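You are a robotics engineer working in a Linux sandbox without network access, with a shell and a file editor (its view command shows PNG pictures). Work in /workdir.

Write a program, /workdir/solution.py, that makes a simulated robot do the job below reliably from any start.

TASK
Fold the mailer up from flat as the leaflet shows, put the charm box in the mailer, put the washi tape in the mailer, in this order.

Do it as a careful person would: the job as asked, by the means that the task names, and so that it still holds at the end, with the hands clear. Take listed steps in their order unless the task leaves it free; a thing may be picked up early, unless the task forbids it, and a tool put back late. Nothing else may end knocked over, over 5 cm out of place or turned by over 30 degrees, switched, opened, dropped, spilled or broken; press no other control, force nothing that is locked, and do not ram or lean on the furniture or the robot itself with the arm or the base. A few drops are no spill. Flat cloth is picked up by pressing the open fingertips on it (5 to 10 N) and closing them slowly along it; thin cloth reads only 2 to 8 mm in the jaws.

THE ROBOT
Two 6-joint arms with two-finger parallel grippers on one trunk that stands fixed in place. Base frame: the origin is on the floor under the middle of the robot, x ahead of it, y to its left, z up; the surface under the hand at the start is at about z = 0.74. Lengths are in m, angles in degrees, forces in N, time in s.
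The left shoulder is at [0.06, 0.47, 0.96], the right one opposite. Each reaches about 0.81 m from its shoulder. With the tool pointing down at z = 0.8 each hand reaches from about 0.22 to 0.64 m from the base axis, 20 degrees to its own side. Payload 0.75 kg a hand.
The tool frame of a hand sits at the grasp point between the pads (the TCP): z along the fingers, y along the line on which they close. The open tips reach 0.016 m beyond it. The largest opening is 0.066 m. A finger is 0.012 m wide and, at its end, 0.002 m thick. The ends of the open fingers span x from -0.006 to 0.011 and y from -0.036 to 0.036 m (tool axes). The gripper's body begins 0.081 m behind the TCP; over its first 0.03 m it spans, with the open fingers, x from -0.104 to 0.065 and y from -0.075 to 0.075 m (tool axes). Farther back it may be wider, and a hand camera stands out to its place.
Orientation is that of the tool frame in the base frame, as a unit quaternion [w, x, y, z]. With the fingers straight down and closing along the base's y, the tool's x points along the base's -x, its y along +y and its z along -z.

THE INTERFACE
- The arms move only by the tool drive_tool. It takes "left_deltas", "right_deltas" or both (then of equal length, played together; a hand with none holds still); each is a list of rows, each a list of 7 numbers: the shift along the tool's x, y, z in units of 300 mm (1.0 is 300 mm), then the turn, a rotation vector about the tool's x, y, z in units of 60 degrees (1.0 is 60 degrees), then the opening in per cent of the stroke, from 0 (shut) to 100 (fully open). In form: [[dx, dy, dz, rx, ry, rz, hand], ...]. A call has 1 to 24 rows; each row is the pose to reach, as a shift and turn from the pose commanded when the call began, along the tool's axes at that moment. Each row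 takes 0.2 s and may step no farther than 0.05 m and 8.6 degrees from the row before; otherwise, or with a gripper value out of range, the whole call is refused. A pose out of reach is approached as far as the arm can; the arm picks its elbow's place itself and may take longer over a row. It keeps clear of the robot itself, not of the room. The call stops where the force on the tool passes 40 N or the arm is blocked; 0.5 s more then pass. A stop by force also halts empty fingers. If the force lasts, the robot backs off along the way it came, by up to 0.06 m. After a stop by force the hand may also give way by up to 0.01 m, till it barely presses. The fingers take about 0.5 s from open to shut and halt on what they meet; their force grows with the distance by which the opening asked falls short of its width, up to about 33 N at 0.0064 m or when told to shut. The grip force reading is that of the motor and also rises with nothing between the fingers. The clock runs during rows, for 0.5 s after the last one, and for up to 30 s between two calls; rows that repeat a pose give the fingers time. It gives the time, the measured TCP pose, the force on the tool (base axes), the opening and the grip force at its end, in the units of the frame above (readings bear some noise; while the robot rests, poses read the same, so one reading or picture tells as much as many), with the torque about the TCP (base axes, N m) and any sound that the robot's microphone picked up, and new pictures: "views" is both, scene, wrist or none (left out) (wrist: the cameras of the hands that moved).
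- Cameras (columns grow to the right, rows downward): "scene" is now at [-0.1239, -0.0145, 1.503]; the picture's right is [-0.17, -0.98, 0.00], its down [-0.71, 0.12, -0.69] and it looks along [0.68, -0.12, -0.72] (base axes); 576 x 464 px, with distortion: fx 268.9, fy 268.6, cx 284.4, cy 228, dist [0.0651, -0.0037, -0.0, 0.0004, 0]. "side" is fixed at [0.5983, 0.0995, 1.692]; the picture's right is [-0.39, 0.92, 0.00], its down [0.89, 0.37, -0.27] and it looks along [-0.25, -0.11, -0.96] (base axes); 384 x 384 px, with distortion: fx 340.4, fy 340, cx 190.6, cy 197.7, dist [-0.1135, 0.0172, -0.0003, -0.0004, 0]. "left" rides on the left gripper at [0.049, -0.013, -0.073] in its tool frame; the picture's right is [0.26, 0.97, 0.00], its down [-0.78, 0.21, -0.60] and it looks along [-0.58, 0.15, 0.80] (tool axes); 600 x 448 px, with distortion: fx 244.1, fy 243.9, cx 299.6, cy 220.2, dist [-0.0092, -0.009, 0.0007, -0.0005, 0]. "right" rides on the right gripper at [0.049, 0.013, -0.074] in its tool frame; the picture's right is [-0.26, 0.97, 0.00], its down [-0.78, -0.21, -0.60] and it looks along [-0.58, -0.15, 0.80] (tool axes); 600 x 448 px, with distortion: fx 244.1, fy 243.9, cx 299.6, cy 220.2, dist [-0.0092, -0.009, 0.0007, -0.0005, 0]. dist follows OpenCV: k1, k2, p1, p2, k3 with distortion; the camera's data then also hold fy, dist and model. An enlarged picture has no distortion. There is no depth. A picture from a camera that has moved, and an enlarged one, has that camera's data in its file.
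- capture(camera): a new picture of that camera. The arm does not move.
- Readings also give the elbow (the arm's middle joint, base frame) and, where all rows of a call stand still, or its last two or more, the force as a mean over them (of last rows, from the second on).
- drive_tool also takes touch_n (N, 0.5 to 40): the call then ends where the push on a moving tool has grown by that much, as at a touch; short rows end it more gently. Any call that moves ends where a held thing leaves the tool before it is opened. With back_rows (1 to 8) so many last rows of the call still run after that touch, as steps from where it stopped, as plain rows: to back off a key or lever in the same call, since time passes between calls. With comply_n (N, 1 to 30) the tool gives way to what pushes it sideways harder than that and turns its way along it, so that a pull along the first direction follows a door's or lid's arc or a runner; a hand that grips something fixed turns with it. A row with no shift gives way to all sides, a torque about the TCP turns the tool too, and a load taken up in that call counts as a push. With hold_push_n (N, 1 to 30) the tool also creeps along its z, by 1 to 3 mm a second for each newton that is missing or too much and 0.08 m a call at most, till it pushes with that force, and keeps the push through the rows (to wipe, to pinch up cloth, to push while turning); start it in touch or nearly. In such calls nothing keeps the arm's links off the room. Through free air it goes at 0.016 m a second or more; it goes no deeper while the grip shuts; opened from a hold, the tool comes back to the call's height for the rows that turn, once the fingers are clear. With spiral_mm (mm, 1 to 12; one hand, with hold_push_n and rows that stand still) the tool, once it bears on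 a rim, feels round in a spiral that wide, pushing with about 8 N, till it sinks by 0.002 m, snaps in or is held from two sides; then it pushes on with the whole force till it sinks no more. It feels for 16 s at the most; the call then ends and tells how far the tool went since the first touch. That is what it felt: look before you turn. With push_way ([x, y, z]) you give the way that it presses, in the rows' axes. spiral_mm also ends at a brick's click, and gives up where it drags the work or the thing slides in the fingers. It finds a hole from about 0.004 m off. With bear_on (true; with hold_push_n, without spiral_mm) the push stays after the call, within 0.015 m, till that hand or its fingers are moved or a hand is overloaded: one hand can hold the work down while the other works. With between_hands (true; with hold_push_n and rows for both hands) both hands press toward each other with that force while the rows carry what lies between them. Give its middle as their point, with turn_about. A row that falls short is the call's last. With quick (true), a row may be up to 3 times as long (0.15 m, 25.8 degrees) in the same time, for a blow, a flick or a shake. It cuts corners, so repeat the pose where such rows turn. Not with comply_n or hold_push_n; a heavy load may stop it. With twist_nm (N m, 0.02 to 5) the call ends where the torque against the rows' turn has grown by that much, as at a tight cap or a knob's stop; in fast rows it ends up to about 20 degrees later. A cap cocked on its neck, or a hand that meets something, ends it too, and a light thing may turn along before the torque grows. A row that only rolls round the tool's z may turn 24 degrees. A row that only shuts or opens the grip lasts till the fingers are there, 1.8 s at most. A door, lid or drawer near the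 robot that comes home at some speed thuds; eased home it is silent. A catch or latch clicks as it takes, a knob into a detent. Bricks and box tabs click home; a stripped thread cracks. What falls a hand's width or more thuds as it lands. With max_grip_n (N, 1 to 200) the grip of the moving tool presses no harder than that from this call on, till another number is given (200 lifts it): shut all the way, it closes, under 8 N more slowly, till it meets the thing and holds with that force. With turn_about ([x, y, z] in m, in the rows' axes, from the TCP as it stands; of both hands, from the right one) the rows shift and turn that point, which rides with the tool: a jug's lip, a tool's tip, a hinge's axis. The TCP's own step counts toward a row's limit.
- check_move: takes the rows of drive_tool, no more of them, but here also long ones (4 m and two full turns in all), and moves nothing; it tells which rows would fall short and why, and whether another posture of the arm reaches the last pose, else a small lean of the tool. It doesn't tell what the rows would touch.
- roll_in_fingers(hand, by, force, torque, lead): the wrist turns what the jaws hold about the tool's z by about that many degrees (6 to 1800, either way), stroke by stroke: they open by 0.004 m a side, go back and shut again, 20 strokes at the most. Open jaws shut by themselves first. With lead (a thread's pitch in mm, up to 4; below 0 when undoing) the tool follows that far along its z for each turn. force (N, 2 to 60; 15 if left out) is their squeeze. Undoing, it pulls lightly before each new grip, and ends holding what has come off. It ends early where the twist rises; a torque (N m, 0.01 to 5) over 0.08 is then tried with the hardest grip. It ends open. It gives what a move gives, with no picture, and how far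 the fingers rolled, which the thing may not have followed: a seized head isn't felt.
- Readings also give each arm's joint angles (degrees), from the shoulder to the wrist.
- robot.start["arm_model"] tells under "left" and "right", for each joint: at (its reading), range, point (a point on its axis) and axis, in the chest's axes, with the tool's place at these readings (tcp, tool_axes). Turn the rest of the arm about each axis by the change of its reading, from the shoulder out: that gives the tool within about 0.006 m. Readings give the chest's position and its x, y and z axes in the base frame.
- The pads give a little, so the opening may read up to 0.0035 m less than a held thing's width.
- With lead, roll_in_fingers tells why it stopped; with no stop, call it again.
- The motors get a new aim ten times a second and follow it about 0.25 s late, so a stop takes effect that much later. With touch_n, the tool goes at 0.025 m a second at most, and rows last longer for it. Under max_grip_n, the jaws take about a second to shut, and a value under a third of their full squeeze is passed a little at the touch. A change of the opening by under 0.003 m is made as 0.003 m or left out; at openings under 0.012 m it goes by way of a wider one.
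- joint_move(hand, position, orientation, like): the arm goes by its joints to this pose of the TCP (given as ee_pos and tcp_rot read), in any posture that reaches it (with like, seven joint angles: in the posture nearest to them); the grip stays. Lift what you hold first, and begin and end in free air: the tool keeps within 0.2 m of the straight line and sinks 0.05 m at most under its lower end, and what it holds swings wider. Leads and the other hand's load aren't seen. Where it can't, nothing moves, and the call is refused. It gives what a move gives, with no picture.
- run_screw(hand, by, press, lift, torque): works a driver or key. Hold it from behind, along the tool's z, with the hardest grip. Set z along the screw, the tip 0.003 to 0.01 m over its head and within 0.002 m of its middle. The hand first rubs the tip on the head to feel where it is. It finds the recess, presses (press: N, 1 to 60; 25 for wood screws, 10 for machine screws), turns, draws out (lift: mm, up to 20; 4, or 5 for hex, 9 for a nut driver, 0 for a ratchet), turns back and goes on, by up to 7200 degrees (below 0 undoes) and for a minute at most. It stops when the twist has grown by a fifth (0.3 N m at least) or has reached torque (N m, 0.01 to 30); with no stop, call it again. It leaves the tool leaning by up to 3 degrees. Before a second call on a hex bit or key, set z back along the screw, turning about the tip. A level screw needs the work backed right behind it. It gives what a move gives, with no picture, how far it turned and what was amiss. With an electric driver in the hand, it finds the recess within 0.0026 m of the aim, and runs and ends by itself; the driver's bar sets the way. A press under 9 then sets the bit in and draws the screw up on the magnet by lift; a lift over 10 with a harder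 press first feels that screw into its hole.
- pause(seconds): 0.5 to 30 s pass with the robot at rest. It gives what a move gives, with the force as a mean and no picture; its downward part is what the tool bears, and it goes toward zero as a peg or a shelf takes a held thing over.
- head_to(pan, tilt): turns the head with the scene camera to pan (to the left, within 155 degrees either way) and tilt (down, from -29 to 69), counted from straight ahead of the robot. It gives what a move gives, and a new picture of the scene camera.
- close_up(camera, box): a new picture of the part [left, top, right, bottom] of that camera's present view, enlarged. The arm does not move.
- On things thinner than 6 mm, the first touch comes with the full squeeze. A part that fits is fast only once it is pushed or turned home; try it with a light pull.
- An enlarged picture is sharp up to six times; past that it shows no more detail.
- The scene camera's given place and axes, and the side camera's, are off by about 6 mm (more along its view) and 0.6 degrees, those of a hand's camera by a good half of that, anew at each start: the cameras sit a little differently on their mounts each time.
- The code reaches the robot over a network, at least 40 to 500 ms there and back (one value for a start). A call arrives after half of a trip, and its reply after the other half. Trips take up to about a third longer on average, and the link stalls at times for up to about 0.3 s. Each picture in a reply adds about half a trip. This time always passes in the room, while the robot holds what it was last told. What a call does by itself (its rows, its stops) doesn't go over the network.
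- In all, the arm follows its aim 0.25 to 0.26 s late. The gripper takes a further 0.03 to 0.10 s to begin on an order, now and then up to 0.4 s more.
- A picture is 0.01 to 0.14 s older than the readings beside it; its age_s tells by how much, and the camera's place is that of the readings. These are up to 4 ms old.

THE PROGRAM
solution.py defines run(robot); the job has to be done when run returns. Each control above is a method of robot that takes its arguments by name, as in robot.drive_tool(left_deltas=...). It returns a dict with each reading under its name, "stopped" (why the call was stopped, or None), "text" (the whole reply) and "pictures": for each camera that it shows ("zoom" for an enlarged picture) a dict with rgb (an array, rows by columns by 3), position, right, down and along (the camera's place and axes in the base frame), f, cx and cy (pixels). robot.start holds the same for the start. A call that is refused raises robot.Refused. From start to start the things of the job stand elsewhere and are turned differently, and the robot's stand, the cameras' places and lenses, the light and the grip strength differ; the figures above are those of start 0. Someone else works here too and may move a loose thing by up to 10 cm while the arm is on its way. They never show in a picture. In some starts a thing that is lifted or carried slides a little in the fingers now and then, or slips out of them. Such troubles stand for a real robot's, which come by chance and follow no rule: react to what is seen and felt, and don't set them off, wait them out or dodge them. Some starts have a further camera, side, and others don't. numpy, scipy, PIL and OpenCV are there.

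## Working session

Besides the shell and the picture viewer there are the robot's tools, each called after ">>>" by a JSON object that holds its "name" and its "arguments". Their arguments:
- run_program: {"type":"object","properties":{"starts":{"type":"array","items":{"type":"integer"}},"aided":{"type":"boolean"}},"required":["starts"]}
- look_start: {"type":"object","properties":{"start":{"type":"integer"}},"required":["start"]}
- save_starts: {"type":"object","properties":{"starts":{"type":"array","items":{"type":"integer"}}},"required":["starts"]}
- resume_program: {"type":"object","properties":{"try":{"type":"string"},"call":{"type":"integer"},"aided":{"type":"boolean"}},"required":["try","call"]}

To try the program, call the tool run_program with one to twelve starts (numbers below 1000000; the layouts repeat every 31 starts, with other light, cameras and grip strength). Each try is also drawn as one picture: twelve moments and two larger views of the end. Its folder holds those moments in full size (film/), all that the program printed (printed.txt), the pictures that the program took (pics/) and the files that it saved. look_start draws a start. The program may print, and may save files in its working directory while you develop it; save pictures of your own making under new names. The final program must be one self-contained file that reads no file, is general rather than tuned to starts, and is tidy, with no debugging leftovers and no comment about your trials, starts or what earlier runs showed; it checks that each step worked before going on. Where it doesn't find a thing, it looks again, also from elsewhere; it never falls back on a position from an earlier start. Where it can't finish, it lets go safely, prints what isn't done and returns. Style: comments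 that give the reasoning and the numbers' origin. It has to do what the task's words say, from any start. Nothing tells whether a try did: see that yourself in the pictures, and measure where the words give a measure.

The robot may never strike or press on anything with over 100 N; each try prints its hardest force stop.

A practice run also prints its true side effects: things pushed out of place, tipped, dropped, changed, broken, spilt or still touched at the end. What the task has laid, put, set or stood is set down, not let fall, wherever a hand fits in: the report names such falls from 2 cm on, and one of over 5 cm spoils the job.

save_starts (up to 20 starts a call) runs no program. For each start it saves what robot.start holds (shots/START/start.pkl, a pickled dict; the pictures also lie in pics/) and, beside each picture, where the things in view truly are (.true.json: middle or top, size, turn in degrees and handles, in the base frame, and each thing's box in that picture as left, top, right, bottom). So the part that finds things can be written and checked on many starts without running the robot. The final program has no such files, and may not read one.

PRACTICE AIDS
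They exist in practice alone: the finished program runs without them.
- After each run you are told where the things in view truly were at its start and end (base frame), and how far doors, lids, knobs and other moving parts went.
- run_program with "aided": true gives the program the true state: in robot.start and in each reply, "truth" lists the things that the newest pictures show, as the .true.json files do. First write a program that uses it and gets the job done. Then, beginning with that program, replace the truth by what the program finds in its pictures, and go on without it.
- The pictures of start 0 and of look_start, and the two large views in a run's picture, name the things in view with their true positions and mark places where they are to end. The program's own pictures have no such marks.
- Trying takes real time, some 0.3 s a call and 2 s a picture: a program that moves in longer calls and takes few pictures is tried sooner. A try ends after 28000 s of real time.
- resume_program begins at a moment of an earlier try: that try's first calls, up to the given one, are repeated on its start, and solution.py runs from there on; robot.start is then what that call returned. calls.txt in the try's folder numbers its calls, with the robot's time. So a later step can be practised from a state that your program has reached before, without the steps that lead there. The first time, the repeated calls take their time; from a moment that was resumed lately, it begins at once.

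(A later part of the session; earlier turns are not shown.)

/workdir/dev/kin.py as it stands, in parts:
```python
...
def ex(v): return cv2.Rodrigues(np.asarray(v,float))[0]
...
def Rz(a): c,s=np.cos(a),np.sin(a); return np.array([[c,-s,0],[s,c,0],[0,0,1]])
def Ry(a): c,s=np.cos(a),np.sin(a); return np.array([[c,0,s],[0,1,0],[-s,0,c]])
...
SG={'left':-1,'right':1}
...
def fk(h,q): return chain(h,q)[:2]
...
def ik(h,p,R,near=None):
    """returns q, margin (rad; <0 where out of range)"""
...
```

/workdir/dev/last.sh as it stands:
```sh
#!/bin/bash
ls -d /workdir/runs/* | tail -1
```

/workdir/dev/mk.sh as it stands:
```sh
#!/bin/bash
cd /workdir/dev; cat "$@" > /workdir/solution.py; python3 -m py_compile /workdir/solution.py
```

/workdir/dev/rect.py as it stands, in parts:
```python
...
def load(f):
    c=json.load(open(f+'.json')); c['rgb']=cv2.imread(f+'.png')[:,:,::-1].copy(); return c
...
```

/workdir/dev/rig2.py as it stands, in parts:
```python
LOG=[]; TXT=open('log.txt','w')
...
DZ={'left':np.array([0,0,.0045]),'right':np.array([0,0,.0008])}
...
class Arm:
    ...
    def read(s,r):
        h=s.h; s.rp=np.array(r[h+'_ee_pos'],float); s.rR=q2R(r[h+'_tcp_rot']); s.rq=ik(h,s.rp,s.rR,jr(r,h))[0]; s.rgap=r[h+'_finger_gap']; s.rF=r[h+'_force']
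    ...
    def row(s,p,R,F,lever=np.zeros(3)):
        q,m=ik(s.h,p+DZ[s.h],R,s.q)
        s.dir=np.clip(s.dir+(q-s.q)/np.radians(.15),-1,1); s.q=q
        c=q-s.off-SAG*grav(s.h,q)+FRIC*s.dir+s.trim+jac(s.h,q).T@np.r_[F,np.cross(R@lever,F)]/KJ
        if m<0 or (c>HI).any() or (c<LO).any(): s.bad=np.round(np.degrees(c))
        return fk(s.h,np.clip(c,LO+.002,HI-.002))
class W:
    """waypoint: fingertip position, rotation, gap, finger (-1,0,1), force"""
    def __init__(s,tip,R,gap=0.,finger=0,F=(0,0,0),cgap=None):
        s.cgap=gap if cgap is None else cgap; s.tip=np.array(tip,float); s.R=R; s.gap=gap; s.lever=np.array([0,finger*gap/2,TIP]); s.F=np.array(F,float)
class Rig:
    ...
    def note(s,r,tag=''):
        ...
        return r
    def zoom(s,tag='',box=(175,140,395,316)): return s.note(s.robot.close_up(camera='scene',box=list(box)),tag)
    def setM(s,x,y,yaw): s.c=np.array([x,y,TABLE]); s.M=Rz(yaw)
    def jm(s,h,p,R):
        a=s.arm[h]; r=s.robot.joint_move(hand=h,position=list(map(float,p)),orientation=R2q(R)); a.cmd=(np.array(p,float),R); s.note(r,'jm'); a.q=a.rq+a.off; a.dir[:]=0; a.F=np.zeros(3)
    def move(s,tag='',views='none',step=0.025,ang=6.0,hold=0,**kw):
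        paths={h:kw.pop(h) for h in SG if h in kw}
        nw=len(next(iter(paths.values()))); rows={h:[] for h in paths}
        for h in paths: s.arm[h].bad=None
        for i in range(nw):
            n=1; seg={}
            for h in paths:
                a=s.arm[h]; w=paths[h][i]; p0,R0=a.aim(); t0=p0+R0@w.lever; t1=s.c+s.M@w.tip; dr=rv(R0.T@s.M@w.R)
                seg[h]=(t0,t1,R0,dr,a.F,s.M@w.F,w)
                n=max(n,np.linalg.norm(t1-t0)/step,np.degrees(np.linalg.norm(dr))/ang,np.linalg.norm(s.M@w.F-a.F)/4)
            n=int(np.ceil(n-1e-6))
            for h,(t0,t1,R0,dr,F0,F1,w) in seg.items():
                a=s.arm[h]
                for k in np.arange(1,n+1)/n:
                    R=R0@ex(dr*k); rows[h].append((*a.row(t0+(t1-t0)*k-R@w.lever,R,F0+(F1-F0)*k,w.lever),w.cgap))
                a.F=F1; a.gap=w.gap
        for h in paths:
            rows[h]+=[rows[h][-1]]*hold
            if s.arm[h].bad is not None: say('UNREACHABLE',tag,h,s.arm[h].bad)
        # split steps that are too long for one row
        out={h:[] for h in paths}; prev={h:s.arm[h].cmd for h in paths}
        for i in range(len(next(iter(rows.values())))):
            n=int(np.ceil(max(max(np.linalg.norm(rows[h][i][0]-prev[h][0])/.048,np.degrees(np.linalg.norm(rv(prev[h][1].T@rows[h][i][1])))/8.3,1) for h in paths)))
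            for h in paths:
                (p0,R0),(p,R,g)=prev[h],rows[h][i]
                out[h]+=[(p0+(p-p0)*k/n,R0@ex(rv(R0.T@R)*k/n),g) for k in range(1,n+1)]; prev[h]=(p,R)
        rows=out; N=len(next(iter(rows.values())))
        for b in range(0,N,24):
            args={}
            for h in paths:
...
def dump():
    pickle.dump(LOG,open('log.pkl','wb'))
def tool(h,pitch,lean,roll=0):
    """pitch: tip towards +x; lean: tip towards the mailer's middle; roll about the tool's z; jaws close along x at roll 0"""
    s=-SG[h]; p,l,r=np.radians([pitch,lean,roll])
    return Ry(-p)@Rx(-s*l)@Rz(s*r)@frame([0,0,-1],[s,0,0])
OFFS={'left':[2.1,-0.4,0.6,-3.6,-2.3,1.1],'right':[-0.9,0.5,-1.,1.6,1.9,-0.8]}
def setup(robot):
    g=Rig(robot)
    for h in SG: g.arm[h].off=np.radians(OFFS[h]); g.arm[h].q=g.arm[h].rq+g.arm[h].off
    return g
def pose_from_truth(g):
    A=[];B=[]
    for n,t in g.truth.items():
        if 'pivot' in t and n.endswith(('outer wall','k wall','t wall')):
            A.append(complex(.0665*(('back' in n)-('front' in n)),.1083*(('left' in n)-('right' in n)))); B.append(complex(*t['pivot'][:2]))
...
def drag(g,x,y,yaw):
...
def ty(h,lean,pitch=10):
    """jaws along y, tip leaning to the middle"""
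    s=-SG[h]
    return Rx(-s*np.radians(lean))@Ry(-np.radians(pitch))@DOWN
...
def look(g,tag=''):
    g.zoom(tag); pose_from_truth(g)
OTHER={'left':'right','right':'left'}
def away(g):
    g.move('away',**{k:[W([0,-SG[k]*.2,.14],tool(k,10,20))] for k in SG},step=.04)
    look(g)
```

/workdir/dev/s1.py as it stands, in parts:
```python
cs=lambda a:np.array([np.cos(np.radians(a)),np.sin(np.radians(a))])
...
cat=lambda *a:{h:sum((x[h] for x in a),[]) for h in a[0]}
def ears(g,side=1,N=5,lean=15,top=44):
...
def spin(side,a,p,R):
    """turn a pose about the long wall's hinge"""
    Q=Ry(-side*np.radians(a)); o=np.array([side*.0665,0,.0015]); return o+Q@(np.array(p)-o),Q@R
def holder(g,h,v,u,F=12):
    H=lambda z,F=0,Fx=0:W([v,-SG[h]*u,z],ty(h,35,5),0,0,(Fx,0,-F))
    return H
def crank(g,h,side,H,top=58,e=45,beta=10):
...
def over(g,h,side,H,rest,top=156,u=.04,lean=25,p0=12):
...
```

View /workdir/start0/pics/000_scene.png

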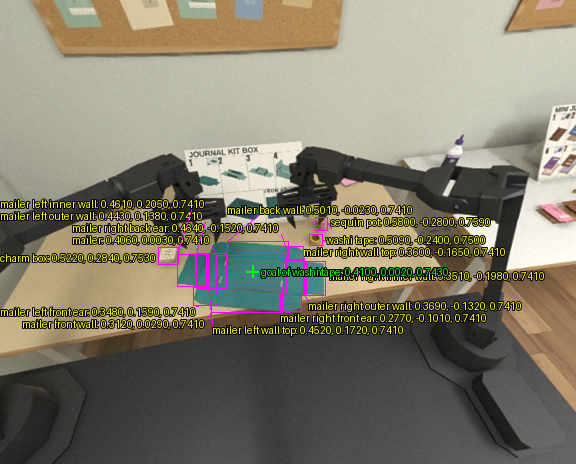

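```bash
cd /workdir; ls runs; ls runs/028_start2 runs/028_start2/film; cat runs/028_start2/log.txt | cut -c1-220 | tail -70
```

```text
002_start2
003_start2
004_start2
004_start3
004_start7
005_start2
006_start2
007_start2
008_start2
009_start2
010_start2
011_start2
012_start2
013_start2
014_start2
015_start2
016_start2
017_start2
018_start2
019_start2
020_start2
021_start2
022_start2
023_start2
024_start2
025_start2
026_start2
027_start2
028_start2
029_start2
runs/028_start2:
calls.txt
film
film.png
log.pkl
log.txt
pics
printed.txt
solution.py

runs/028_start2/film:
00_0s.png
01_1s.png
02_13s.png
03_19s.png
04_25s.png
05_34s.png
06_47s.png
07_54s.png
08_61s.png
09_66s.png
10_76s.png
11_77s.png
#5 above l t=9.8 tip=[  2 152  31] err=[2 2 1] rot=0.1 F=[-4.5, 3.4, 0.9] gap=0.0/23 q1=39 q4=38 
#5 above r t=9.8 tip=[   0 -150   29] err=[ 0  0 -1] rot=0.1 F=[-4.1, -3.5, 2.4] gap=0.0/23 q1=35 q4=29 
#6 down l t=11.5 tip=[  2 149   5] err=[ 2 -1  1] rot=0.4 F=[-4.6, 3.0, 4.3] gap=0.0/22 q1=42 q4=34 
#6 down r t=11.5 tip=[   1 -149    6] err=[1 1 2] rot=0.7 F=[-2.4, -2.2, 1.7] gap=0.0/23 q1=38 q4=26 
#7 press l t=12.6 tip=[  2 149   5] err=[ 2 -1  1] rot=0.6 F=[-1.9, 1.7, 7.7] gap=0.0/23 q1=42 q4=34 
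#7 press r t=12.6 tip=[   1 -149    5] err=[1 1 1] rot=0.7 F=[-2.2, -0.5, 5.7] gap=0.0/23 q1=38 q4=26 
#8 drag l t=16.1 tip=[  2 152   5] err=[2 2 1] rot=0.3 F=[5.1, -1.6, 0.9] gap=0.0/22 q1=27 q4=14 
#8 drag r t=16.1 tip=[   3 -158    5] err=[ 3 -8  1] rot=0.5 F=[5.8, 1.4, 0.0] gap=0.0/23 q1=36 q4=27 
#9 rel l t=17.2 tip=[  0 151   5] err=[0 1 1] rot=0.4 F=[3.6, -3.2, -3.0] gap=0.0/23 q1=27 q4=13 
#9 rel r t=17.2 tip=[  -1 -150    5] err=[-1  0  1] rot=0.3 F=[3.7, 1.8, -4.0] gap=0.0/23 q1=36 q4=27 
#10 up l t=18.5 tip=[ -2 152  39] err=[-2  2 -1] rot=0.2 F=[-0.3, 0.6, -3.0] gap=0.0/23 q1=21 q4=19 
#10 up r t=18.5 tip=[  -4 -151   37] err=[-4 -1 -3] rot=0.8 F=[0.6, -0.1, -3.7] gap=0.0/23 q1=32 q4=31 
   #11  truth [0.416, 0.01, 0.742] -83.0 0 
mailer [0.416  0.0102 0.74  ] 6.899667434583195
#12 away l t=20.7 tip=[ -3 201 141] err=[-3  1  1] rot=0.3 F=[-0.1, -0.2, -3.7] gap=0.0/23 q1=7 q4=39 
#12 away r t=20.7 tip=[  -1 -201  143] err=[-1 -1  3] rot=0.4 F=[0.1, 0.1, -3.3] gap=0.0/23 q1=17 q4=44 
   #13  truth [0.416, 0.01, 0.742] -83.0 0 
mailer [0.416  0.0103 0.74  ] 6.932603378802266
#14 above l t=25.4 tip=[ 92 173  40] err=[-1 -1  0] rot=0.2 F=[-5.1, 2.9, 0.8] gap=66.1/0 q1=37 q4=46 
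#14 above r t=25.4 tip=[  93 -174   42] err=[0 0 2] rot=0.5 F=[-8.0, -5.3, 0.8] gap=65.7/0 q1=48 q4=55 
#15 down l t=27.3 tip=[ 92 174   0] err=[-1  0  0] rot=0.2 F=[-0.1, -0.6, 5.7] gap=66.1/0 q1=42 q4=42 
#15 down r t=27.3 tip=[  94 -173    0] err=[1 1 0] rot=0.3 F=[3.1, 2.7, 8.7] gap=65.7/0 q1=52 q4=50 
#16 push l t=29.0 tip=[ 95 167   0] err=[2 2 0] rot=2.0 F=[-7.0, 13.4, 5.6] gap=66.1/0 q1=43 q4=42 
#16 push r t=29.0 tip=[  95 -167    0] err=[ 2 -2  0] rot=2.8 F=[1.8, -10.3, 2.4] gap=66.1/0 q1=53 q4=51 
#17 lift l t=33.6 tip=[ 96 145  47] err=[ 3 -3  5] rot=1.7 F=[0.6, 3.4, -1.3] gap=66.1/0 q1=39 q4=48 
#17 lift r t=33.6 tip=[  96 -148   46] err=[3 0 4] rot=1.9 F=[-1.1, -5.6, 0.0] gap=66.1/0 q1=50 q4=57 
   #18  truth [0.418, 0.01, 0.742] -83.0 0 LBE=49 RBE=48
#19 rel l t=35.8 tip=[ 95 162  77] err=[2 1 1] rot=0.1 F=[0.8, -1.1, -3.7] gap=66.1/0 q1=35 q4=52 
#19 rel r t=35.8 tip=[  94 -161   73] err=[ 1  0 -3] rot=0.3 F=[0.4, -0.3, -2.4] gap=65.7/0 q1=47 q4=60 
   #20  truth [0.418, 0.01, 0.742] -83.0 0 LBE=22 RBE=21
mailer [0.4178 0.0104 0.74  ] 7.19340159352905
#21 pre l t=38.5 tip=[101 181  70] err=[1 1 0] rot=0.2 F=[-5.7, 1.4, 1.3] gap=33.8/0 q1=39 q4=62 
#21 pre r t=38.5 tip=[-14 -52  38] err=[ 1 -2 -2] rot=0.3 F=[5.4, 4.7, -3.2] gap=0.0/22 q1=39 q4=32 
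   #22 under truth [0.418, 0.01, 0.741] -83.0 0 LBE=22 RBE=21
#22 under l t=41.5 tip=[102 143   6] err=[ 2  0 -1] rot=0.6 F=[-6.3, 2.4, 2.8] gap=33.8/0 q1=49 q4=56 
#22 under r t=41.5 tip=[-14 -50   2] err=[ 1  0 -1] rot=1.6 F=[-1.1, -1.4, 16.1] gap=0.0/22 q1=44 q4=29 
#23 pinch l t=43.4 tip=[103 127  23] err=[3 3 1] rot=0.4 F=[-7.5, 4.3, 6.6] gap=1.9/29 q1=49 q4=57 
   #24  truth [0.418, 0.01, 0.741] -83.0 0 LBE=43 RBE=21
#25 crank l t=46.3 tip=[ 92 128  33] err=[3 4 0] rot=1.3 F=[5.9, 0.6, -5.8] gap=1.9/29 q1=38 q4=34 
   #26  truth [0.419, 0.01, 0.741] -83.0 0 BW=22 LBE=45 RBE=21
#27 crank l t=48.8 tip=[ 78 129  38] err=[ 2  4 -1] rot=0.4 F=[6.5, 0.6, -7.5] gap=1.9/29 q1=35 q4=29 
   #28  truth [0.42, 0.009, 0.742] -84.0 0 BW=43 LBE=46 RBE=21
#29 crank l t=50.9 tip=[ 68 129  38] err=[ 1  4 -2] rot=0.4 F=[1.3, 3.1, 2.7] gap=1.9/29 q1=36 q4=39 
   #30  truth [0.42, 0.009, 0.741] -84.0 0 BW=55 LBE=46 RBE=21
#31 back l t=53.6 tip=[ 90 127  35] err=[5 3 0] rot=1.2 F=[-3.1, 1.8, 2.6] gap=1.9/28 q1=37 q4=30 
   #32  truth [0.42, 0.009, 0.741] -84.0 0 BW=27 LBE=45 RBE=21
#33 open l t=56.3 tip=[ 67 158  65] err=[ 0 -1 -1] rot=0.4 F=[5.0, -2.7, -4.0] gap=39.9/0 q1=28 q4=32 
   #34  truth [0.42, 0.009, 0.741] -84.0 0 BW=26 LBE=23 RBE=21
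#35 pre l t=60.8 tip=[139  41  13] err=[-1  1  3] rot=0.2 F=[0.6, 0.1, 3.1] gap=65.7/0 q1=62 q4=69 
#36 raise l t=63.3 tip=[89 45 41] err=[ 3  5 -2] rot=1.6 F=[12.5, -4.2, -6.1] gap=66.1/0 q1=50 q4=62 
#36 raise r t=63.3 tip=[-13 -50   2] err=[ 2  0 -1] rot=2.0 F=[-3.1, -2.1, 17.5] gap=0.0/22 q1=44 q4=29 
   #37  truth [0.42, 0.01, 0.741] -84.0 0 BW=70 LBE=23 RBE=21
#38 over l t=65.5 tip=[67 49 44] err=[ 7  9 -3] rot=2.0 F=[11.7, -1.5, -2.4] gap=66.1/1 q1=41 q4=43 
#38 over r t=65.5 tip=[-13 -50   2] err=[ 2  0 -1] rot=2.0 F=[-6.5, -3.6, 17.5] gap=0.0/22 q1=44 q4=29 
   #39  truth [0.418, 0.011, 0.741] -83.0 0 BW=95 LBE=23 RBE=21
#40 over l t=67.4 tip=[62 53 44] err=[13 13  0] rot=2.4 F=[12.4, -1.1, -0.3] gap=66.1/0 q1=40 q4=42 
#40 over r t=67.4 tip=[-14 -48   2] err=[ 1  2 -1] rot=1.9 F=[-6.7, -1.4, 18.9] gap=0.0/23 q1=44 q4=29 
   #41  truth [0.415, 0.012, 0.741] -81.0 0 BW=95 LBE=23 RBE=21
#42 over l t=69.2 tip=[60 54 44] err=[22 14  6] rot=2.9 F=[13.5, -0.1, 3.3] gap=66.1/0 q1=39 q4=39 
#42 over r t=69.2 tip=[-15 -48   2] err=[ 0  2 -1] rot=2.2 F=[-5.7, -2.1, 17.9] gap=0.0/22 q1=44 q4=28 
   #43  truth [0.414, 0.012, 0.741] -80.0 0 BW=95 LBE=23 RBE=21
#44 over l t=70.9 tip=[56 55 38] err=[25 15  8] rot=2.8 F=[10.0, 1.7, 6.2] gap=66.1/0 q1=39 q4=38 
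#44 over r t=70.9 tip=[-16 -48   2] err=[-1  2 -1] rot=2.4 F=[-3.9, -2.4, 17.3] gap=0.0/23 q1=43 q4=29 
   #45  truth [0.411, 0.013, 0.741] -78.0 0 BW=95 LBE=23 RBE=21
#46 over l t=72.6 tip=[54 56 26] err=[28 16  4] rot=3.2 F=[11.5, 2.0, 8.0] gap=66.1/0 q1=40 q4=36 
#46 over r t=72.6 tip=[-17 -47   2] err=[-2  3 -1] rot=2.5 F=[-4.4, -3.1, 17.5] gap=0.0/22 q1=43 q4=29 
   #47  truth [0.408, 0.013, 0.741] -77.0 0 BW=95 LBE=22 LWT=1 RBE=21
#48 off l t=76.4 tip=[94 41 96] err=[ 0  1 -2] rot=0.3 F=[0.1, 0.3, -3.5] gap=65.7/0 q1=40 q4=53 
#48 off r t=76.4 tip=[-18 -49  88] err=[-3  1 -2] rot=1.0 F=[-1.3, 0.5, -4.3] gap=0.0/22 q1=33 q4=37 
   #49  truth [0.402, 0.013, 0.741] -75.0 0 BW=55 LBE=22 LWT=1 RBE=21
```

```bash
cd /workdir; head -30 runs/028_start2/calls.txt | cut -c1-200; cat runs/028_start2/printed.txt; cat dev/reach.py; cat dev/mont.py
```

```text
1 1.3 s head_to
2 3.9 s joint_move
3 6.7 s joint_move
4 7.1 s close_up
5 9.8 s drive_tool
6 11.5 s drive_tool
7 12.6 s drive_tool
8 16.1 s drive_tool
9 17.2 s drive_tool
10 18.5 s drive_tool
11 18.9 s close_up
12 20.7 s drive_tool
13 21.1 s close_up
14 25.4 s drive_tool
15 27.3 s drive_tool
16 29.0 s drive_tool
17 33.6 s drive_tool
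18 33.9 s close_up
19 35.8 s drive_tool
20 36.2 s close_up
21 38.5 s drive_tool
22 41.5 s drive_tool
23 43.4 s drive_tool
24 43.7 s close_up
25 46.3 s drive_tool
26 46.7 s close_up
27 48.8 s drive_tool
28 49.2 s close_up
29 50.9 s drive_tool
30 51.3 s close_up
from kin import *
def tool(h,pitch,lean,roll=0):
    s=-SG[h]; p,l,r=np.radians([pitch,lean,roll])
    return Ry(-p)@Rx(-s*l)@Rz(s*r)@frame([0,0,-1],[s,0,0])
def ty(h,lean,pitch=10):
    s=-SG[h]
    return Rx(-s*np.radians(lean))@Ry(-np.radians(pitch))@DOWN
def q(h,c,yaw,tip,R,fy=0):
    M=Rz(np.radians(yaw)); R=M@R; p=np.array([*c,.74])+M@tip-R@[0,fy,.016]
    qq,m=ik(h,p,R); return '%4.0f/%3.0f'%(np.degrees(qq[1]),np.degrees(qq[2]))
if __name__=='__main__':
  for c,yaw in [((.415,.0),0),((.415,.03),10),((.415,.0),20),((.415,.03),20),((.40,.03),20),((.415,.06),15),((.43,.03),20),((.415,.03),30)]:
    print(c,yaw,'earL',q('left',c,yaw,[.093,.17,0],ty('left',15,10),.033),'earR',q('right',c,yaw,[.093,-.17,0],ty('right',15,10),-.033),
      'hook',q('right',c,yaw,[.093,-.17,0.004],ty('right',45,15),-.02),
      'fork',*[q('left',c,yaw,[.135,u,.012],tool('left',p,l),.033) for u,p,l in((.04,-30,30),(.04,-30,40),(.04,-20,30),(.04,-40,40),(.06,-30,45))],
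      'front',q('right',c,yaw,[-.135,-.03,.012],tool('right',40,15),.033))
import sys
from PIL import Image, ImageDraw
# usage: mont.py out cols scale files...
out,cols,sc=sys.argv[1],int(sys.argv[2]),float(sys.argv[3]); fs=sys.argv[4:]
ims=[Image.open(f).convert('RGB') for f in fs]
w=int(max(i.width for i in ims)*sc); h=int(max(i.height for i in ims)*sc)
W=Image.new('RGB',(w*cols,h*((len(ims)+cols-1)//cols)))
for k,(i,f) in enumerate(zip(ims,fs)):
    i=i.resize((int(i.width*sc),int(i.height*sc)),Image.LANCZOS)
    ImageDraw.Draw(i).text((3,3),f.split('/')[-1],fill=(255,255,0))
    W.paste(i,((k%cols)*w,(k//cols)*h))
W.save(out)
```

```bash
cd /workdir/dev; python3 - <<'E'
s=open('rig2.py').read()
s=s.replace("""    def zoom(s,tag='',box=(175,140,395,316)): return""","""    def snap(s): STATES[s.n]=pickle.dumps(({h:a.__dict__ for h,a in s.arm.items()},s.n,s.c,s.M,s.truth))
    def zoom(s,tag='',box=(175,140,395,316)): s.snap(); return""")
s=s.replace("        paths={h:kw.pop(h) for h in SG if h in kw}\n","        s.snap(); paths={h:kw.pop(h) for h in SG if h in kw}\n")
s=s.replace("        a=s.arm[h]; r=s.robot.joint_move","        s.snap(); a=s.arm[h]; r=s.robot.joint_move")
s=s.replace("LOG=[]; ","LOG=[]; STATES={}; RESUME=None; G=[]; ")
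s=s.replace("    pickle.dump(LOG,open('log.pkl','wb'))","    G[0].snap(); pickle.dump(STATES,open('states.pkl','wb')); pickle.dump(LOG,open('log.pkl','wb'))")
s=s.replace("""def setup(robot):
    g=Rig(robot)
""","""def setup(robot):
    if RESUME:
        import base64
        g=Rig.__new__(Rig); g.robot=robot; A,g.n,g.c,g.M,g.truth=pickle.loads(base64.b64decode(RESUME)); g.arm={}
        for h in A: g.arm[h]=Arm.__new__(Arm); g.arm[h].__dict__=A[h]
        G.append(g); return g
    g=Rig(robot); G.append(g)
""")
open('rig2.py','w').write(s)
E
cat > res.sh <<'E'
#!/bin/bash
# usage: res.sh RUN CALL files...
R=$1; C=$2; shift; shift
cd /workdir/dev; cat "$@" > /workdir/solution.py
python3 - >> /workdir/solution.py <<P
import pickle,base64,glob
S=pickle.load(open(glob.glob('/workdir/runs/$R*')[0]+'/states.pkl','rb'))
print('RESUME=%r'%base64.b64encode(S[$C]))
P
python3 -m py_compile /workdir/solution.py
E
chmod +x res.sh
cat > e21.py <<'E'
def flat(g,side,rest):
    def P(z,F=0):
        p,_=spin(side,rest,[side*.082,0,.003],np.eye(3))
        return {h:[W([p[0]+side*.003,-SG[h]*.157,z],ty(h,10,5),0,0,(0,0,-F))] for h in SG}
    g.move('flat',**cat(P(.07),P(.012),P(.007,1.5)),step=.015); g.zoom()
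    g.move('up',**cat(P(.007),P(.06)),step=.02); g.zoom()
def run(robot):
    g=setup(robot)
    g.note(robot.head_to(pan=0,tilt=55))
    for h in SG: g.jm(h,[0.40,-0.26*SG[h],.90],tool(h,10,20))
    look(g)
    drag(g,.395,0.02,np.radians(11))
    away(g)
    ears(g)
    H=holder(g,'right',-.015,.05)
    rest=crank(g,'left',1,H)
    g.move('hup',right=[H(.003),H(.08)]); look(g)
    flat(g,1,26)
    g.move('hold',right=[H(.07),H(.012),H(.003),H(.003,12)],step=.02)
    over(g,'left',1,H,23)
    dump()
E
./mk.sh kin.py rig2.py s1.py e21.py
```

```text
(no output)
```

>>> {"name": "run_program", "arguments": {"starts": [2], "aided": true}}

```text
start 2: the program ran to its end; ended at 91 s after 56 calls; force stops 0; side effects: none; picture: runs/030_start2/film.png
truly, at the start (base frame, m): mailer middle [0.482, -0.019, 0.741], turned -91.0 degrees; charm box middle [0.616, 0.357, 0.753], turned 58.0 degrees; mailer inside top [0.486, -0.019, 0.743], turned -91.0 degrees; washi tape middle [0.471, -0.331, 0.75], turned 118.0 degrees; mailer right front ear middle [0.382, -0.151, 0.741], turned to 0.0 degrees (shut 90.0, open 0.0); mailer right outer wall middle [0.479, -0.159, 0.741], turned to 0.0 degrees (shut 90.0, open 0.0); mailer right wall top middle [0.478, -0.193, 0.741], turned to 0.0 degrees (shut 90.0, open 0.0); mailer front wall middle [0.384, -0.016, 0.741], turned to 0.0 degrees (shut 90.0, open 0.0); mailer right inner wall middle [0.477, -0.228, 0.741], turned to 0.0 degrees (shut 90.0, open 0.0); mailer right back ear middle [0.576, -0.156, 0.741], turned to 0.0 degrees (shut 90.0, open 0.0); sequin pot middle [0.58, -0.33, 0.759], turned -90.0 degrees; mailer left front ear middle [0.389, 0.119, 0.741], turned to 0.0 degrees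 (shut 90.0, open 0.0); mailer back wall middle [0.581, -0.021, 0.741], turned to 0.0 degrees (shut 90.0, open 0.0)
truly, at the end (base frame, m): mailer middle [0.408, 0.015, 0.742], turned -79.0 degrees; charm box middle [0.616, 0.357, 0.753], turned 58.0 degrees; mailer inside top [0.412, 0.016, 0.743], turned -79.0 degrees; washi tape middle [0.471, -0.331, 0.75], turned 118.0 degrees; mailer back wall middle [0.489, 0.03, 0.769], turned to 61.1 degrees (shut 90.0, open 0.0); mailer left back ear middle [0.459, 0.161, 0.77], turned to 8.7 degrees (shut 90.0, open 0.0); mailer right outer wall middle [0.435, -0.123, 0.742], turned to 0.0 degrees (shut 90.0, open 0.0); mailer right back ear middle [0.51, -0.103, 0.77], turned to 8.5 degrees (shut 90.0, open 0.0); mailer front wall middle [0.312, -0.004, 0.742], turned to 0.1 degrees (shut 90.0, open 0.0); mailer right front ear middle [0.339, -0.136, 0.742], turned to 0.2 degrees (shut 90.0, open 0.0); mailer right wall top middle [0.442, -0.157, 0.742], turned to 0.9 degrees (shut 90.0, open 0.0); mailer left outer wall middle [0.382, 0.152, 0.742], turned to -0.0 degrees (shut 90.0, open 0.0); mailer right inner wall middle [0.448, -0.191, 0.742], turned to -0.0 degrees (shut 90.0, open 0.0); mailer left wall top middle [0.375, 0.186, 0.742], turned to 0.8 degrees (shut 90.0, open 0.0); mailer left inner wall middle [0.369, 0.22, 0.742], turned to -0.0 degrees (shut 90.0, open 0.0); mailer left front ear middle [0.288, 0.129, 0.742], turned to 0.0 degrees (shut 90.0, open 0.0)
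truly, parts that move: mailer right front ear turns from 90 (shut) to 0 (open) degrees: 0 at the start, 0 to 0.3 on the way, 0.2 at the end; mailer right outer wall turns from 90 (shut) to 0 (open) degrees: 0 at the start, -0.1 to 0.3 on the way, 0 at the end; mailer right wall top turns from 90 (shut) to 0 (open) degrees: 0 at the start, 0 to 0.9 on the way, 0.9 at the end; mailer front wall turns from 90 (shut) to 0 (open) degrees: 0 at the start, 0 to 0.1 on the way, 0.1 at the end; mailer right inner wall turns from 90 (shut) to 0 (open) degrees: 0 at the start, 0 to 0 on the way, -0 at the end; mailer right back ear turns from 90 (shut) to 0 (open) degrees: 0 at the start, -1 to 48.3 on the way, 8.5 at the end; mailer left front ear turns from 90 (shut) to 0 (open) degrees: 0 at the start, 0 to 0 on the way, 0 at the end; mailer back wall turns from 90 (shut) to 0 (open) degrees: 0 at the start, -0.1 to 106.8 on the way, 61.1 at the end
```

```bash
cd /workdir; tail -32 $(dev/last.sh)/log.txt | cut -c1-200
```

```text
#35 hup r t=58.8 tip=[-16 -50  78] err=[-1  0 -2] rot=0.2 F=[0.4, -0.9, -3.5] gap=0.0/22 q1=34 q4=36 
   #36  truth [0.419, 0.011, 0.741] -83.0 0 BW=26 LBE=24 RBE=22
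mailer [0.4192 0.011  0.74  ] 6.686471933610698
#37 flat l t=63.3 tip=[ 82 157   5] err=[-1  0 -2] rot=0.2 F=[1.4, 0.2, 2.6] gap=0.0/22 q1=41 q4=44 
#37 flat r t=63.3 tip=[  81 -161    5] err=[-2 -4 -2] rot=0.4 F=[-4.1, -2.4, 3.7] gap=0.0/22 q1=50 q4=51 
   #38  truth [0.419, 0.011, 0.749] -83.0 7 BW=20 LBE=-1 RBE=-1
#39 up l t=65.6 tip=[ 82 157  58] err=[ 0  0 -2] rot=0.3 F=[0.0, 0.3, -3.0] gap=0.0/23 q1=35 q4=51 
#39 up r t=65.6 tip=[  82 -160   58] err=[-1 -3 -2] rot=0.4 F=[0.3, -0.2, -2.6] gap=0.0/23 q1=45 q4=57 
   #40  truth [0.419, 0.011, 0.742] -84.0 0 BW=20 LBE=8 RBE=8
#41 hold r t=70.0 tip=[-15 -50   2] err=[ 0  0 -1] rot=1.7 F=[-4.2, -5.7, 19.6] gap=0.0/22 q1=44 q4=29 
#42 pre l t=74.6 tip=[141  40  11] err=[1 0 2] rot=0.3 F=[1.5, -1.1, 1.2] gap=65.7/0 q1=64 q4=70 
#43 raise l t=77.1 tip=[94 45 43] err=[8 5 1] rot=1.7 F=[13.1, -3.4, -2.3] gap=66.1/1 q1=50 q4=63 
#43 raise r t=77.1 tip=[-15 -50   2] err=[ 0  0 -1] rot=2.1 F=[-7.4, -6.2, 20.3] gap=0.0/22 q1=44 q4=29 
   #44  truth [0.42, 0.012, 0.741] -83.0 0 BW=65 LBE=8 RBE=8
#45 over l t=79.3 tip=[62 45 45] err=[ 2  5 -2] rot=1.6 F=[10.8, -2.8, -2.6] gap=66.1/0 q1=41 q4=44 
#45 over r t=79.3 tip=[-14 -49   2] err=[ 1  1 -1] rot=2.4 F=[-5.6, -3.1, 18.7] gap=0.0/22 q1=44 q4=29 
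   #46  truth [0.42, 0.012, 0.741] -83.0 0 BW=101 LBE=8 RBE=8
#47 over l t=81.2 tip=[59 48 45] err=[11  8  1] rot=2.0 F=[11.9, -2.2, -0.2] gap=66.1/0 q1=40 q4=42 
#47 over r t=81.2 tip=[-15 -48   2] err=[ 0  2 -1] rot=2.4 F=[-5.4, -3.4, 18.3] gap=0.0/22 q1=44 q4=28 
   #48  truth [0.418, 0.013, 0.741] -82.0 0 BW=102 LBE=8 RBE=8
#49 over l t=83.1 tip=[56 50 45] err=[18 10  7] rot=2.4 F=[15.0, -3.1, 2.0] gap=66.1/0 q1=39 q4=40 
#49 over r t=83.1 tip=[-15 -47   2] err=[ 0  3 -1] rot=2.3 F=[-6.5, -3.3, 19.3] gap=0.0/22 q1=44 q4=28 
   #50  truth [0.417, 0.014, 0.742] -82.0 0 BW=104 LBE=8 RBE=8
#51 over l t=84.7 tip=[56 50 43] err=[25 10 12] rot=2.7 F=[11.7, 0.0, 7.7] gap=66.1/1 q1=39 q4=38 
#51 over r t=84.7 tip=[-15 -47   2] err=[ 0  3 -1] rot=1.9 F=[-6.0, -2.8, 18.9] gap=0.0/22 q1=44 q4=28 
   #52  truth [0.417, 0.014, 0.742] -82.0 0 BW=105 LBE=7 RBE=7
#53 over l t=86.4 tip=[57 50 35] err=[32 10 14] rot=3.3 F=[14.5, -1.4, 11.7] gap=66.1/1 q1=40 q4=36 
#53 over r t=86.4 tip=[-15 -48   2] err=[ 0  2 -1] rot=2.1 F=[-4.6, -1.6, 16.4] gap=0.0/22 q1=44 q4=28 
   #54  truth [0.417, 0.014, 0.742] -82.0 0 BW=107 LBE=6 LWT=1 RBE=6 RWT=1
#55 off l t=90.3 tip=[93 40 97] err=[-1  0 -1] rot=0.5 F=[-0.9, 0.3, -2.5] gap=65.7/0 q1=41 q4=55 
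#55 off r t=90.3 tip=[-17 -47  90] err=[-2  3  0] rot=0.5 F=[-0.7, -0.6, -2.7] gap=0.0/23 q1=33 q4=36 
   #56  truth [0.408, 0.015, 0.742] -79.0 0 BW=61 LBE=9 LWT=1 RBE=8 RWT=1
```

```bash
cd /workdir/dev; cat > e22.py <<'E'
def run(robot):
    g=setup(robot); side=1; h='left'; o='right'; s=1; u=.04
    H=holder(g,'right',-.015,.05)
    def P(v,z,T=0,a=0,pitch=0):
        return W([side*(.0665+v),s*u,z+.0015],tool(h,-side*pitch,25),STROKE,side*s,(-side*T*cs(a)[1],0,T*cs(a)[0]))
    def face(a,r,T,pitch=0):
        c=r*cs(a)+.0015*np.array([cs(a)[1],-cs(a)[0]]); return P(*c,T,a,pitch)
    g.move('rel',**{h:[face(95,.046,1),face(95,.054,1)],o:[H(.003,14,1)]*2})
    for a,T in ((103,4),(105,6),(107,8),(110,10),(115,10),(122,8),(135,6),(145,6),(156,6),(160,7)):
        g.move('over',**{h:[face(a,.054,T)],o:[H(.003,14,side*T*cs(a)[1])]},step=.012,hold=2); g.zoom()
    g.move('off',**{h:[face(130,.05,2.5),face(105,.05,1),face(85,.05,0),face(70,.05,0),face(75,.1,0)],o:[H(.003,12,side*2),H(.003,12),H(.003,12),H(.003),H(.09)]},step=.02); g.zoom()
    dump()
E
./res.sh 030 46 kin.py rig2.py s1.py e22.py
```

```text
(no output)
```

>>> {"name": "resume_program", "arguments": {"try": "030_start2", "call": 46, "aided": true}}

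```text
start 2: the program ran to its end; ended at 107 s after 23 calls; force stops 0; side effects: none; picture: runs/031_start2/film.png
truly, at the start (base frame, m): mailer middle [0.482, -0.019, 0.741], turned -91.0 degrees; charm box middle [0.616, 0.357, 0.753], turned 58.0 degrees; mailer inside top [0.486, -0.019, 0.743], turned -91.0 degrees; washi tape middle [0.471, -0.331, 0.75], turned 118.0 degrees; mailer right front ear middle [0.382, -0.151, 0.741], turned to 0.0 degrees (shut 90.0, open 0.0); mailer right outer wall middle [0.479, -0.159, 0.741], turned to 0.0 degrees (shut 90.0, open 0.0); mailer right wall top middle [0.478, -0.193, 0.741], turned to 0.0 degrees (shut 90.0, open 0.0); mailer front wall middle [0.384, -0.016, 0.741], turned to 0.0 degrees (shut 90.0, open 0.0); mailer right inner wall middle [0.477, -0.228, 0.741], turned to 0.0 degrees (shut 90.0, open 0.0); mailer right back ear middle [0.576, -0.156, 0.741], turned to 0.0 degrees (shut 90.0, open 0.0); sequin pot middle [0.58, -0.33, 0.759], turned -90.0 degrees; mailer left front ear middle [0.389, 0.119, 0.741], turned to 0.0 degrees (shut 90.0, open 0.0); mailer back wall middle [0.581, -0.021, 0.741], turned to 0.0 degrees (shut 90.0, open 0.0)
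truly, at the end (base frame, m): mailer middle [0.416, 0.011, 0.741], turned -82.0 degrees; charm box middle [0.616, 0.357, 0.753], turned 58.0 degrees; mailer inside top [0.42, 0.011, 0.743], turned -82.0 degrees; washi tape middle [0.471, -0.331, 0.75], turned 118.0 degrees; mailer back wall middle [0.481, 0.019, 0.773], turned to 92.5 degrees (shut 90.0, open 0.0); mailer left back ear middle [0.482, 0.15, 0.773], turned to -37.1 degrees (shut 90.0, open 0.0); mailer right outer wall middle [0.434, -0.128, 0.742], turned to 0.1 degrees (shut 90.0, open 0.0); mailer right back ear middle [0.515, -0.106, 0.773], turned to -37.1 degrees (shut 90.0, open 0.0); mailer front wall middle [0.319, -0.002, 0.742], turned to 0.1 degrees (shut 90.0, open 0.0); mailer right front ear middle [0.338, -0.135, 0.742], turned to 1.2 degrees (shut 90.0, open 0.0); mailer right wall top middle [0.439, -0.162, 0.742], turned to 1.0 degrees (shut 90.0, open 0.0); mailer left outer wall middle [0.398, 0.15, 0.742], turned to 0.1 degrees (shut 90.0, open 0.0); mailer right inner wall middle [0.444, -0.196, 0.742], turned to -0.0 degrees (shut 90.0, open 0.0); mailer left wall top middle [0.393, 0.184, 0.742], turned to 0.9 degrees (shut 90.0, open 0.0); mailer left inner wall middle [0.389, 0.218, 0.742], turned to -0.0 degrees (shut 90.0, open 0.0); mailer left front ear middle [0.303, 0.132, 0.742], turned to 0.0 degrees (shut 90.0, open 0.0)
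truly, parts that move: mailer right front ear turns from 90 (shut) to 0 (open) degrees: 0 at the start, 0 to 1.3 on the way, 1.2 at the end; mailer right outer wall turns from 90 (shut) to 0 (open) degrees: 0 at the start, -0.5 to 0.3 on the way, 0.1 at the end; mailer right wall top turns from 90 (shut) to 0 (open) degrees: 0 at the start, 0 to 1.4 on the way, 1 at the end; mailer front wall turns from 90 (shut) to 0 (open) degrees: 0 at the start, 0 to 0.1 on the way, 0.1 at the end; mailer right inner wall turns from 90 (shut) to 0 (open) degrees: 0 at the start, 0 to 0 on the way, -0 at the end; mailer right back ear turns from 90 (shut) to 0 (open) degrees: 0 at the start, -74.2 to 48.3 on the way, -37.1 at the end; mailer left front ear turns from 90 (shut) to 0 (open) degrees: 0 at the start, 0 to 0 on the way, 0 at the end; mailer back wall turns from 90 (shut) to 0 (open) degrees: 0 at the start, -0.1 to 160.1 on the way, 92.5 at the end
```

```bash
cd /workdir; tail -40 $(dev/last.sh)/log.txt | cut -c1-200
```

```text
#47 rel l t=81.2 tip=[67 43 53] err=[ 4  3 -3] rot=0.7 F=[4.1, -0.3, -4.9] gap=66.1/2 q1=41 q4=45 
#47 rel r t=81.2 tip=[-14 -49   2] err=[ 1  1 -1] rot=2.6 F=[-2.2, -2.1, 21.0] gap=0.0/22 q1=44 q4=28 
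#48 over l t=82.7 tip=[59 43 55] err=[3 3 0] rot=1.4 F=[11.5, -3.9, -1.4] gap=66.1/1 q1=40 q4=44 
#48 over r t=82.7 tip=[-14 -49   2] err=[ 1  1 -1] rot=2.5 F=[-6.5, -4.3, 20.9] gap=0.0/22 q1=44 q4=28 
   #49  truth [0.42, 0.012, 0.742] -83.0 0 BW=102 LBE=8 RBE=8
#50 over l t=84.8 tip=[57 44 55] err=[3 4 1] rot=1.7 F=[12.3, -2.1, -2.5] gap=66.1/1 q1=40 q4=45 
#50 over r t=84.8 tip=[-14 -49   2] err=[ 1  1 -1] rot=2.6 F=[-11.2, -6.3, 23.4] gap=0.0/22 q1=44 q4=28 
   #51  truth [0.42, 0.012, 0.742] -83.0 0 BW=104 LBE=8 RBE=7 RWT=1
#52 over l t=86.9 tip=[54 45 54] err=[2 5 0] rot=2.2 F=[13.1, -2.2, 0.0] gap=66.1/1 q1=39 q4=45 
#52 over r t=86.9 tip=[-12 -48   3] err=[3 2 0] rot=2.6 F=[-11.6, -4.9, 21.6] gap=0.0/23 q1=44 q4=28 
   #53  truth [0.42, 0.013, 0.742] -83.0 0 BW=109 LBE=7 LOW=-1 LWT=1 RBE=6 RWT=1
#54 over l t=89.0 tip=[28 37 48] err=[-22  -3  -4] rot=4.0 F=[5.4, -0.3, 0.6] gap=66.1/1 q1=39 q4=46 
#54 over r t=89.0 tip=[ -8 -49   2] err=[ 7  1 -1] rot=3.0 F=[-11.0, -2.3, 18.9] gap=0.0/22 q1=44 q4=27 
   #55  truth [0.419, 0.012, 0.741] -82.0 0 BW=134 LWT=1 RFE=1 RWT=1
#56 over l t=91.2 tip=[24 38 46] err=[-21  -2  -5] rot=3.8 F=[9.0, -3.2, 1.0] gap=66.1/1 q1=39 q4=44 
#56 over r t=91.2 tip=[ -6 -48   3] err=[9 2 0] rot=3.2 F=[-7.5, -1.0, 17.6] gap=0.0/23 q1=44 q4=26 
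   #57  truth [0.419, 0.012, 0.741] -82.0 0 BW=137 LBE=-4 LWT=1 RBE=-4 RFE=1 RWT=1
#58 over l t=93.3 tip=[23 38 46] err=[-16  -2  -2] rot=2.7 F=[7.4, -2.8, 3.0] gap=66.1/1 q1=38 q4=43 
#58 over r t=93.3 tip=[ -6 -48   3] err=[9 2 0] rot=3.2 F=[-4.2, 1.5, 13.6] gap=0.0/23 q1=44 q4=26 
   #59  truth [0.419, 0.012, 0.741] -82.0 0 BW=138 LBE=-6 LWT=1 RBE=-6 RFE=1 RWT=1
#60 over l t=95.6 tip=[22 38 43] err=[-8 -2  2] rot=1.2 F=[7.6, -5.5, 2.5] gap=66.1/1 q1=38 q4=40 
#60 over r t=95.6 tip=[ -6 -48   3] err=[9 2 0] rot=3.0 F=[-0.6, 4.1, 11.7] gap=0.0/22 q1=44 q4=27 
   #61  truth [0.419, 0.012, 0.741] -82.0 0 BW=141 LBE=-15 LWT=1 RBE=-15 RFE=1 RWT=1
#62 over l t=97.6 tip=[19 38 38] err=[-4 -2  4] rot=0.8 F=[3.0, -0.9, 11.0] gap=66.1/1 q1=38 q4=38 
#62 over r t=97.6 tip=[ -6 -48   2] err=[ 9  2 -1] rot=3.1 F=[1.8, 4.7, 13.3] gap=0.0/23 q1=44 q4=27 
   #63  truth [0.419, 0.012, 0.741] -82.0 0 BW=146 LBE=-27 LWT=1 RBE=-27 RFE=1 RWT=1
#64 over l t=99.7 tip=[19 37 32] err=[ 1 -3  7] rot=0.7 F=[3.9, 0.4, 14.6] gap=65.7/0 q1=39 q4=37 
#64 over r t=99.7 tip=[ -6 -49   2] err=[ 9  1 -1] rot=3.0 F=[3.5, 6.2, 11.5] gap=0.0/22 q1=44 q4=27 
   #65  truth [0.419, 0.012, 0.741] -82.0 0 BW=155 LBE=-57 LWT=1 RBE=-57 RFE=1 RWT=1
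#66 over l t=101.9 tip=[15 37 24] err=[-1 -3  3] rot=0.9 F=[4.2, -2.8, 11.7] gap=66.1/1 q1=39 q4=35 
#66 over r t=101.9 tip=[ -6 -49   2] err=[ 9  1 -1] rot=2.9 F=[3.8, 4.9, 13.1] gap=0.0/22 q1=44 q4=27 
   #67  truth [0.419, 0.012, 0.741] -82.0 0 BW=160 LBE=-74 LWT=1 RBE=-74 RFE=1 RWT=1
#68 off l t=106.0 tip=[94 40 97] err=[ 0  0 -1] rot=0.3 F=[0.0, -0.7, -3.4] gap=65.7/0 q1=41 q4=54 
#68 off r t=106.0 tip=[-16 -51  88] err=[-1 -1 -2] rot=0.3 F=[0.0, -1.5, -3.1] gap=0.0/22 q1=33 q4=36 
   #69  truth [0.416, 0.011, 0.741] -82.0 0 BW=92 LBE=-37 LWT=1 RBE=-37 RFE=1 RWT=1
```

```bash
cd /workdir/dev; python3 - <<'E'
s=open('rig2.py').read()
s=s.replace("""            n=int(np.ceil(n-1e-6))
            for h,(t0,t1,R0,dr,F0,F1,w) in seg.items():
                a=s.arm[h]
                for k in np.arange(1,n+1)/n:
                    R=R0@ex(dr*k); rows""","""            goal={}
            for h,(t0,t1,R0,dr,F0,F1,w) in seg.items():
                if w.joints:
                    a=s.arm[h]; R=s.M@w.R; goal[h]=(a.q.copy(),ik(h,t1-R@w.lever+DZ[h],R)[0]); n=max(n,np.degrees(np.abs(goal[h][1]-goal[h][0]).max())/7)
            n=int(np.ceil(n-1e-6))
            for h,(t0,t1,R0,dr,F0,F1,w) in seg.items():
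                a=s.arm[h]
                for k in np.arange(1,n+1)/n:
                    if h in goal:
                        p,R=fk(h,goal[h][0]+(goal[h][1]-goal[h][0])*k); rows[h].append((*a.row(p-DZ[h],R,F1),w.cgap)); continue
                    R=R0@ex(dr*k); rows""")
s=s.replace("F=(0,0,0),cgap=None):\n        s.cgap","F=(0,0,0),cgap=None,joints=False):\n        s.joints=joints; s.cgap")
open('rig2.py','w').write(s)
E
cat > s2.py <<'E'
cs=lambda a:np.array([np.cos(np.radians(a)),np.sin(np.radians(a))])
def ang(g,n): return g.truth.get('mailer '+n,{}).get('now',np.nan)
cat=lambda *a:{h:sum((x[h] for x in a),[]) for h in a[0]}
L=.0615; FLIP=Rz(np.pi)
def J(w): w.joints=True; return w
def ear1(g,work,side=1,N=5,lean=15,top=44):
    def P(a,d=0,z=0,N=0,Fz=0):
        out={}
        for h in SG:
            c,s=cs(a if h==work else 0); L=.0602+d
            out[h]=[W([side*.093,-SG[h]*(.1048+L*c),z+L*s],ty(h,lean,5),STROKE,-SG[h],(0,N*cs(a)[0]*SG[h],-Fz-N*s*.5))]
        return out
    g.move('above',**{h:[J(w[0])] for h,w in P(0,.009,.1).items()},step=.04)
    g.move('down',**cat(P(0,.009,.04),P(0,.009,.008),P(0,.009),P(0,.009,Fz=1)),step=.015)
    g.move('push',**cat(P(0,Fz=1),P(0,N=N+1.4,Fz=2)),step=.005)
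    g.move('lift',**cat(*[P(a,N=N) for a in [x for x in (0,2,4,6,9,12,15,18,21,24,28,32,36,40) if x<top]+[top]]),step=.01,hold=3)
    g.zoom()
    g.move('rel',**cat(P(top,N=1),P(top-5,.012),P(top-5,.012,.03),P(top-5,.012,.08)),step=.02)
    look(g)
def spin(side,a,p,R):
    """turn a pose about the long wall's hinge"""
    Q=Ry(-side*np.radians(a)); o=np.array([side*.0665,0,.0015]); return o+Q@(np.array(p)-o),Q@R
def holder(g,h,v,u):
    return lambda z,F=0,Fx=0,Fy=0:W([v,-SG[h]*u,z],ty(h,35,5),0,0,(Fx,Fy,-F))
def crank(g,h,side,H,top=58,e=45,beta=10):
    s=-SG[h]; o=OTHER[h]; R=ty(h,90-e,-side*beta); v=side*.1
    if side<0: R=R@FLIP
    d=np.array([0,s*cs(e)[0],cs(e)[1]]); grip=np.array([v,s*.1048,.0015])+.028*d
    K=lambda u,z:W([v,s*u,z],R,.034,s*side)
    g.move('pre',**{h:[J(K(.18,.12))],o:[J(H(.1))]},step=.04)
    g.move('under',**{h:[K(.18,.04),K(.18,.007),K(.155,.006),K(.143,.007)],o:[H(.04),H(.012),H(.003),H(.003,12)]},step=.02)
    g.move('pinch',**{h:[W(grip,R,.003,cgap=0)]},step=.008,hold=2); g.zoom()
    def C(a,T=0,gap=.003,cg=0,out=0):
        p,Q=spin(side,a,grip+out*d,R); return W(p,Q,gap,0,(-side*T*cs(a)[1],0,T*cs(a)[0]),cgap=cg)
    g.move('crank',**{h:[C(a,min(a/14,1)*4) for a in (7,14,25,35,45,top)]},ang=5); g.zoom()
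    rest=.62*(top-14)
    g.move('back',**{h:[C(rest+3)]},ang=5)
    g.move('open',**{h:[C(rest+3,0,.04,.04),C(rest+3,0,.04,.04),C(rest+3,0,.04,.04,.08)]},step=.02); g.zoom()
    return rest
def unbend(g,h,side,rest):
    def P(e,z=0,F=0):
        p,_=spin(side,rest,[side*.088,-SG[h]*(.1048+.05*cs(e)[0]),.003+.05*cs(e)[1]],np.eye(3))
        return W(p+[0,0,z],ty(h,10,5),0,0,(0,0,-F))
    g.move('unbend',**{h:[J(P(22,.06))]},step=.04)
    g.move('unbend',**{h:[P(22,.008),P(10),P(-3,0,1.5)]},step=.015); g.zoom()
    g.move('up',**{h:[P(10),P(10,.08)]},step=.025); g.zoom()
def over(g,h,side,H,rest,top=154,u=.04,lean=25,p0=12,gap=.045):
    s=-SG[h]; o=OTHER[h]; fing=side*s
    def P(v,z,T=0,a=0,pitch=0):
        return W([side*(.0665+v),s*u,z+.0015],tool(h,-side*pitch,lean),gap,fing,(-side*T*cs(a)[1],0,T*cs(a)[0]))
    def edge(a,drop,T):
        c=L*cs(a); return P(c[0]-drop*np.tan(np.radians(p0-4))+.0015,c[1]-drop,T,a,p0)
    def face(a,r,T,pitch=0,b=None):
        c=r*cs(a)+.0015*np.array([cs(a)[1],-cs(a)[0]]); return P(*c,T,b or a,pitch)
    g.move('pre',**{h:[J(P(L+.012,.1,pitch=p0)),P(L+.012,.008,pitch=p0)]},step=.03)
    g.move('raise',**{h:[edge(rest,L*cs(rest)[1]-.008,0),edge(40,.019,1.5),edge(55,.018,3),edge(70,.015,3.3),face(88,.05,3.5)],o:[H(.003,14,side*k) for k in (0,1,2,2,2)]},step=.012); g.zoom()
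    for a,T in ((102,4),(112,5.5),(122,6),(135,6),(145,8),(top,9)):
        g.move('over',**{h:[face(a,.05,T,b=a+8)],o:[H(.003,14,side*.6*T*cs(a)[1])]},step=.012,hold=2); g.zoom()
    g.move('off',**{h:[face(130,.05,2.5),face(105,.05,1),face(85,.05,0),face(70,.05,0),face(78,.11,0)],o:[H(.003,14,side*1)]+[H(.003,12)]*4},step=.02); g.zoom()
def hup(g,o,H):
    g.move('hup',**{o:[H(.003),H(.1)]},step=.03); look(g)
def wall(g,h,side):
    o=OTHER[h]
    ear1(g,h,side)
    H=holder(g,o,-side*.015,.05)
    rest=crank(g,h,side,H)
    unbend(g,h,side,rest-1)
    over(g,h,side,H,rest-2)
    hup(g,o,H)
E
cat > e23.py <<'E'
def run(robot):
    g=setup(robot)
    g.note(robot.head_to(pan=0,tilt=55))
    for h in SG: g.jm(h,[0.40,-0.26*SG[h],.90],tool(h,10,20))
    look(g)
    drag(g,.395,0.02,np.radians(11))
    away(g)
    try:
        wall(g,'left',1)
        wall(g,'left',-1)
    finally: dump()
E
./mk.sh kin.py rig2.py s2.py e23.py
```

```text
(no output)
```

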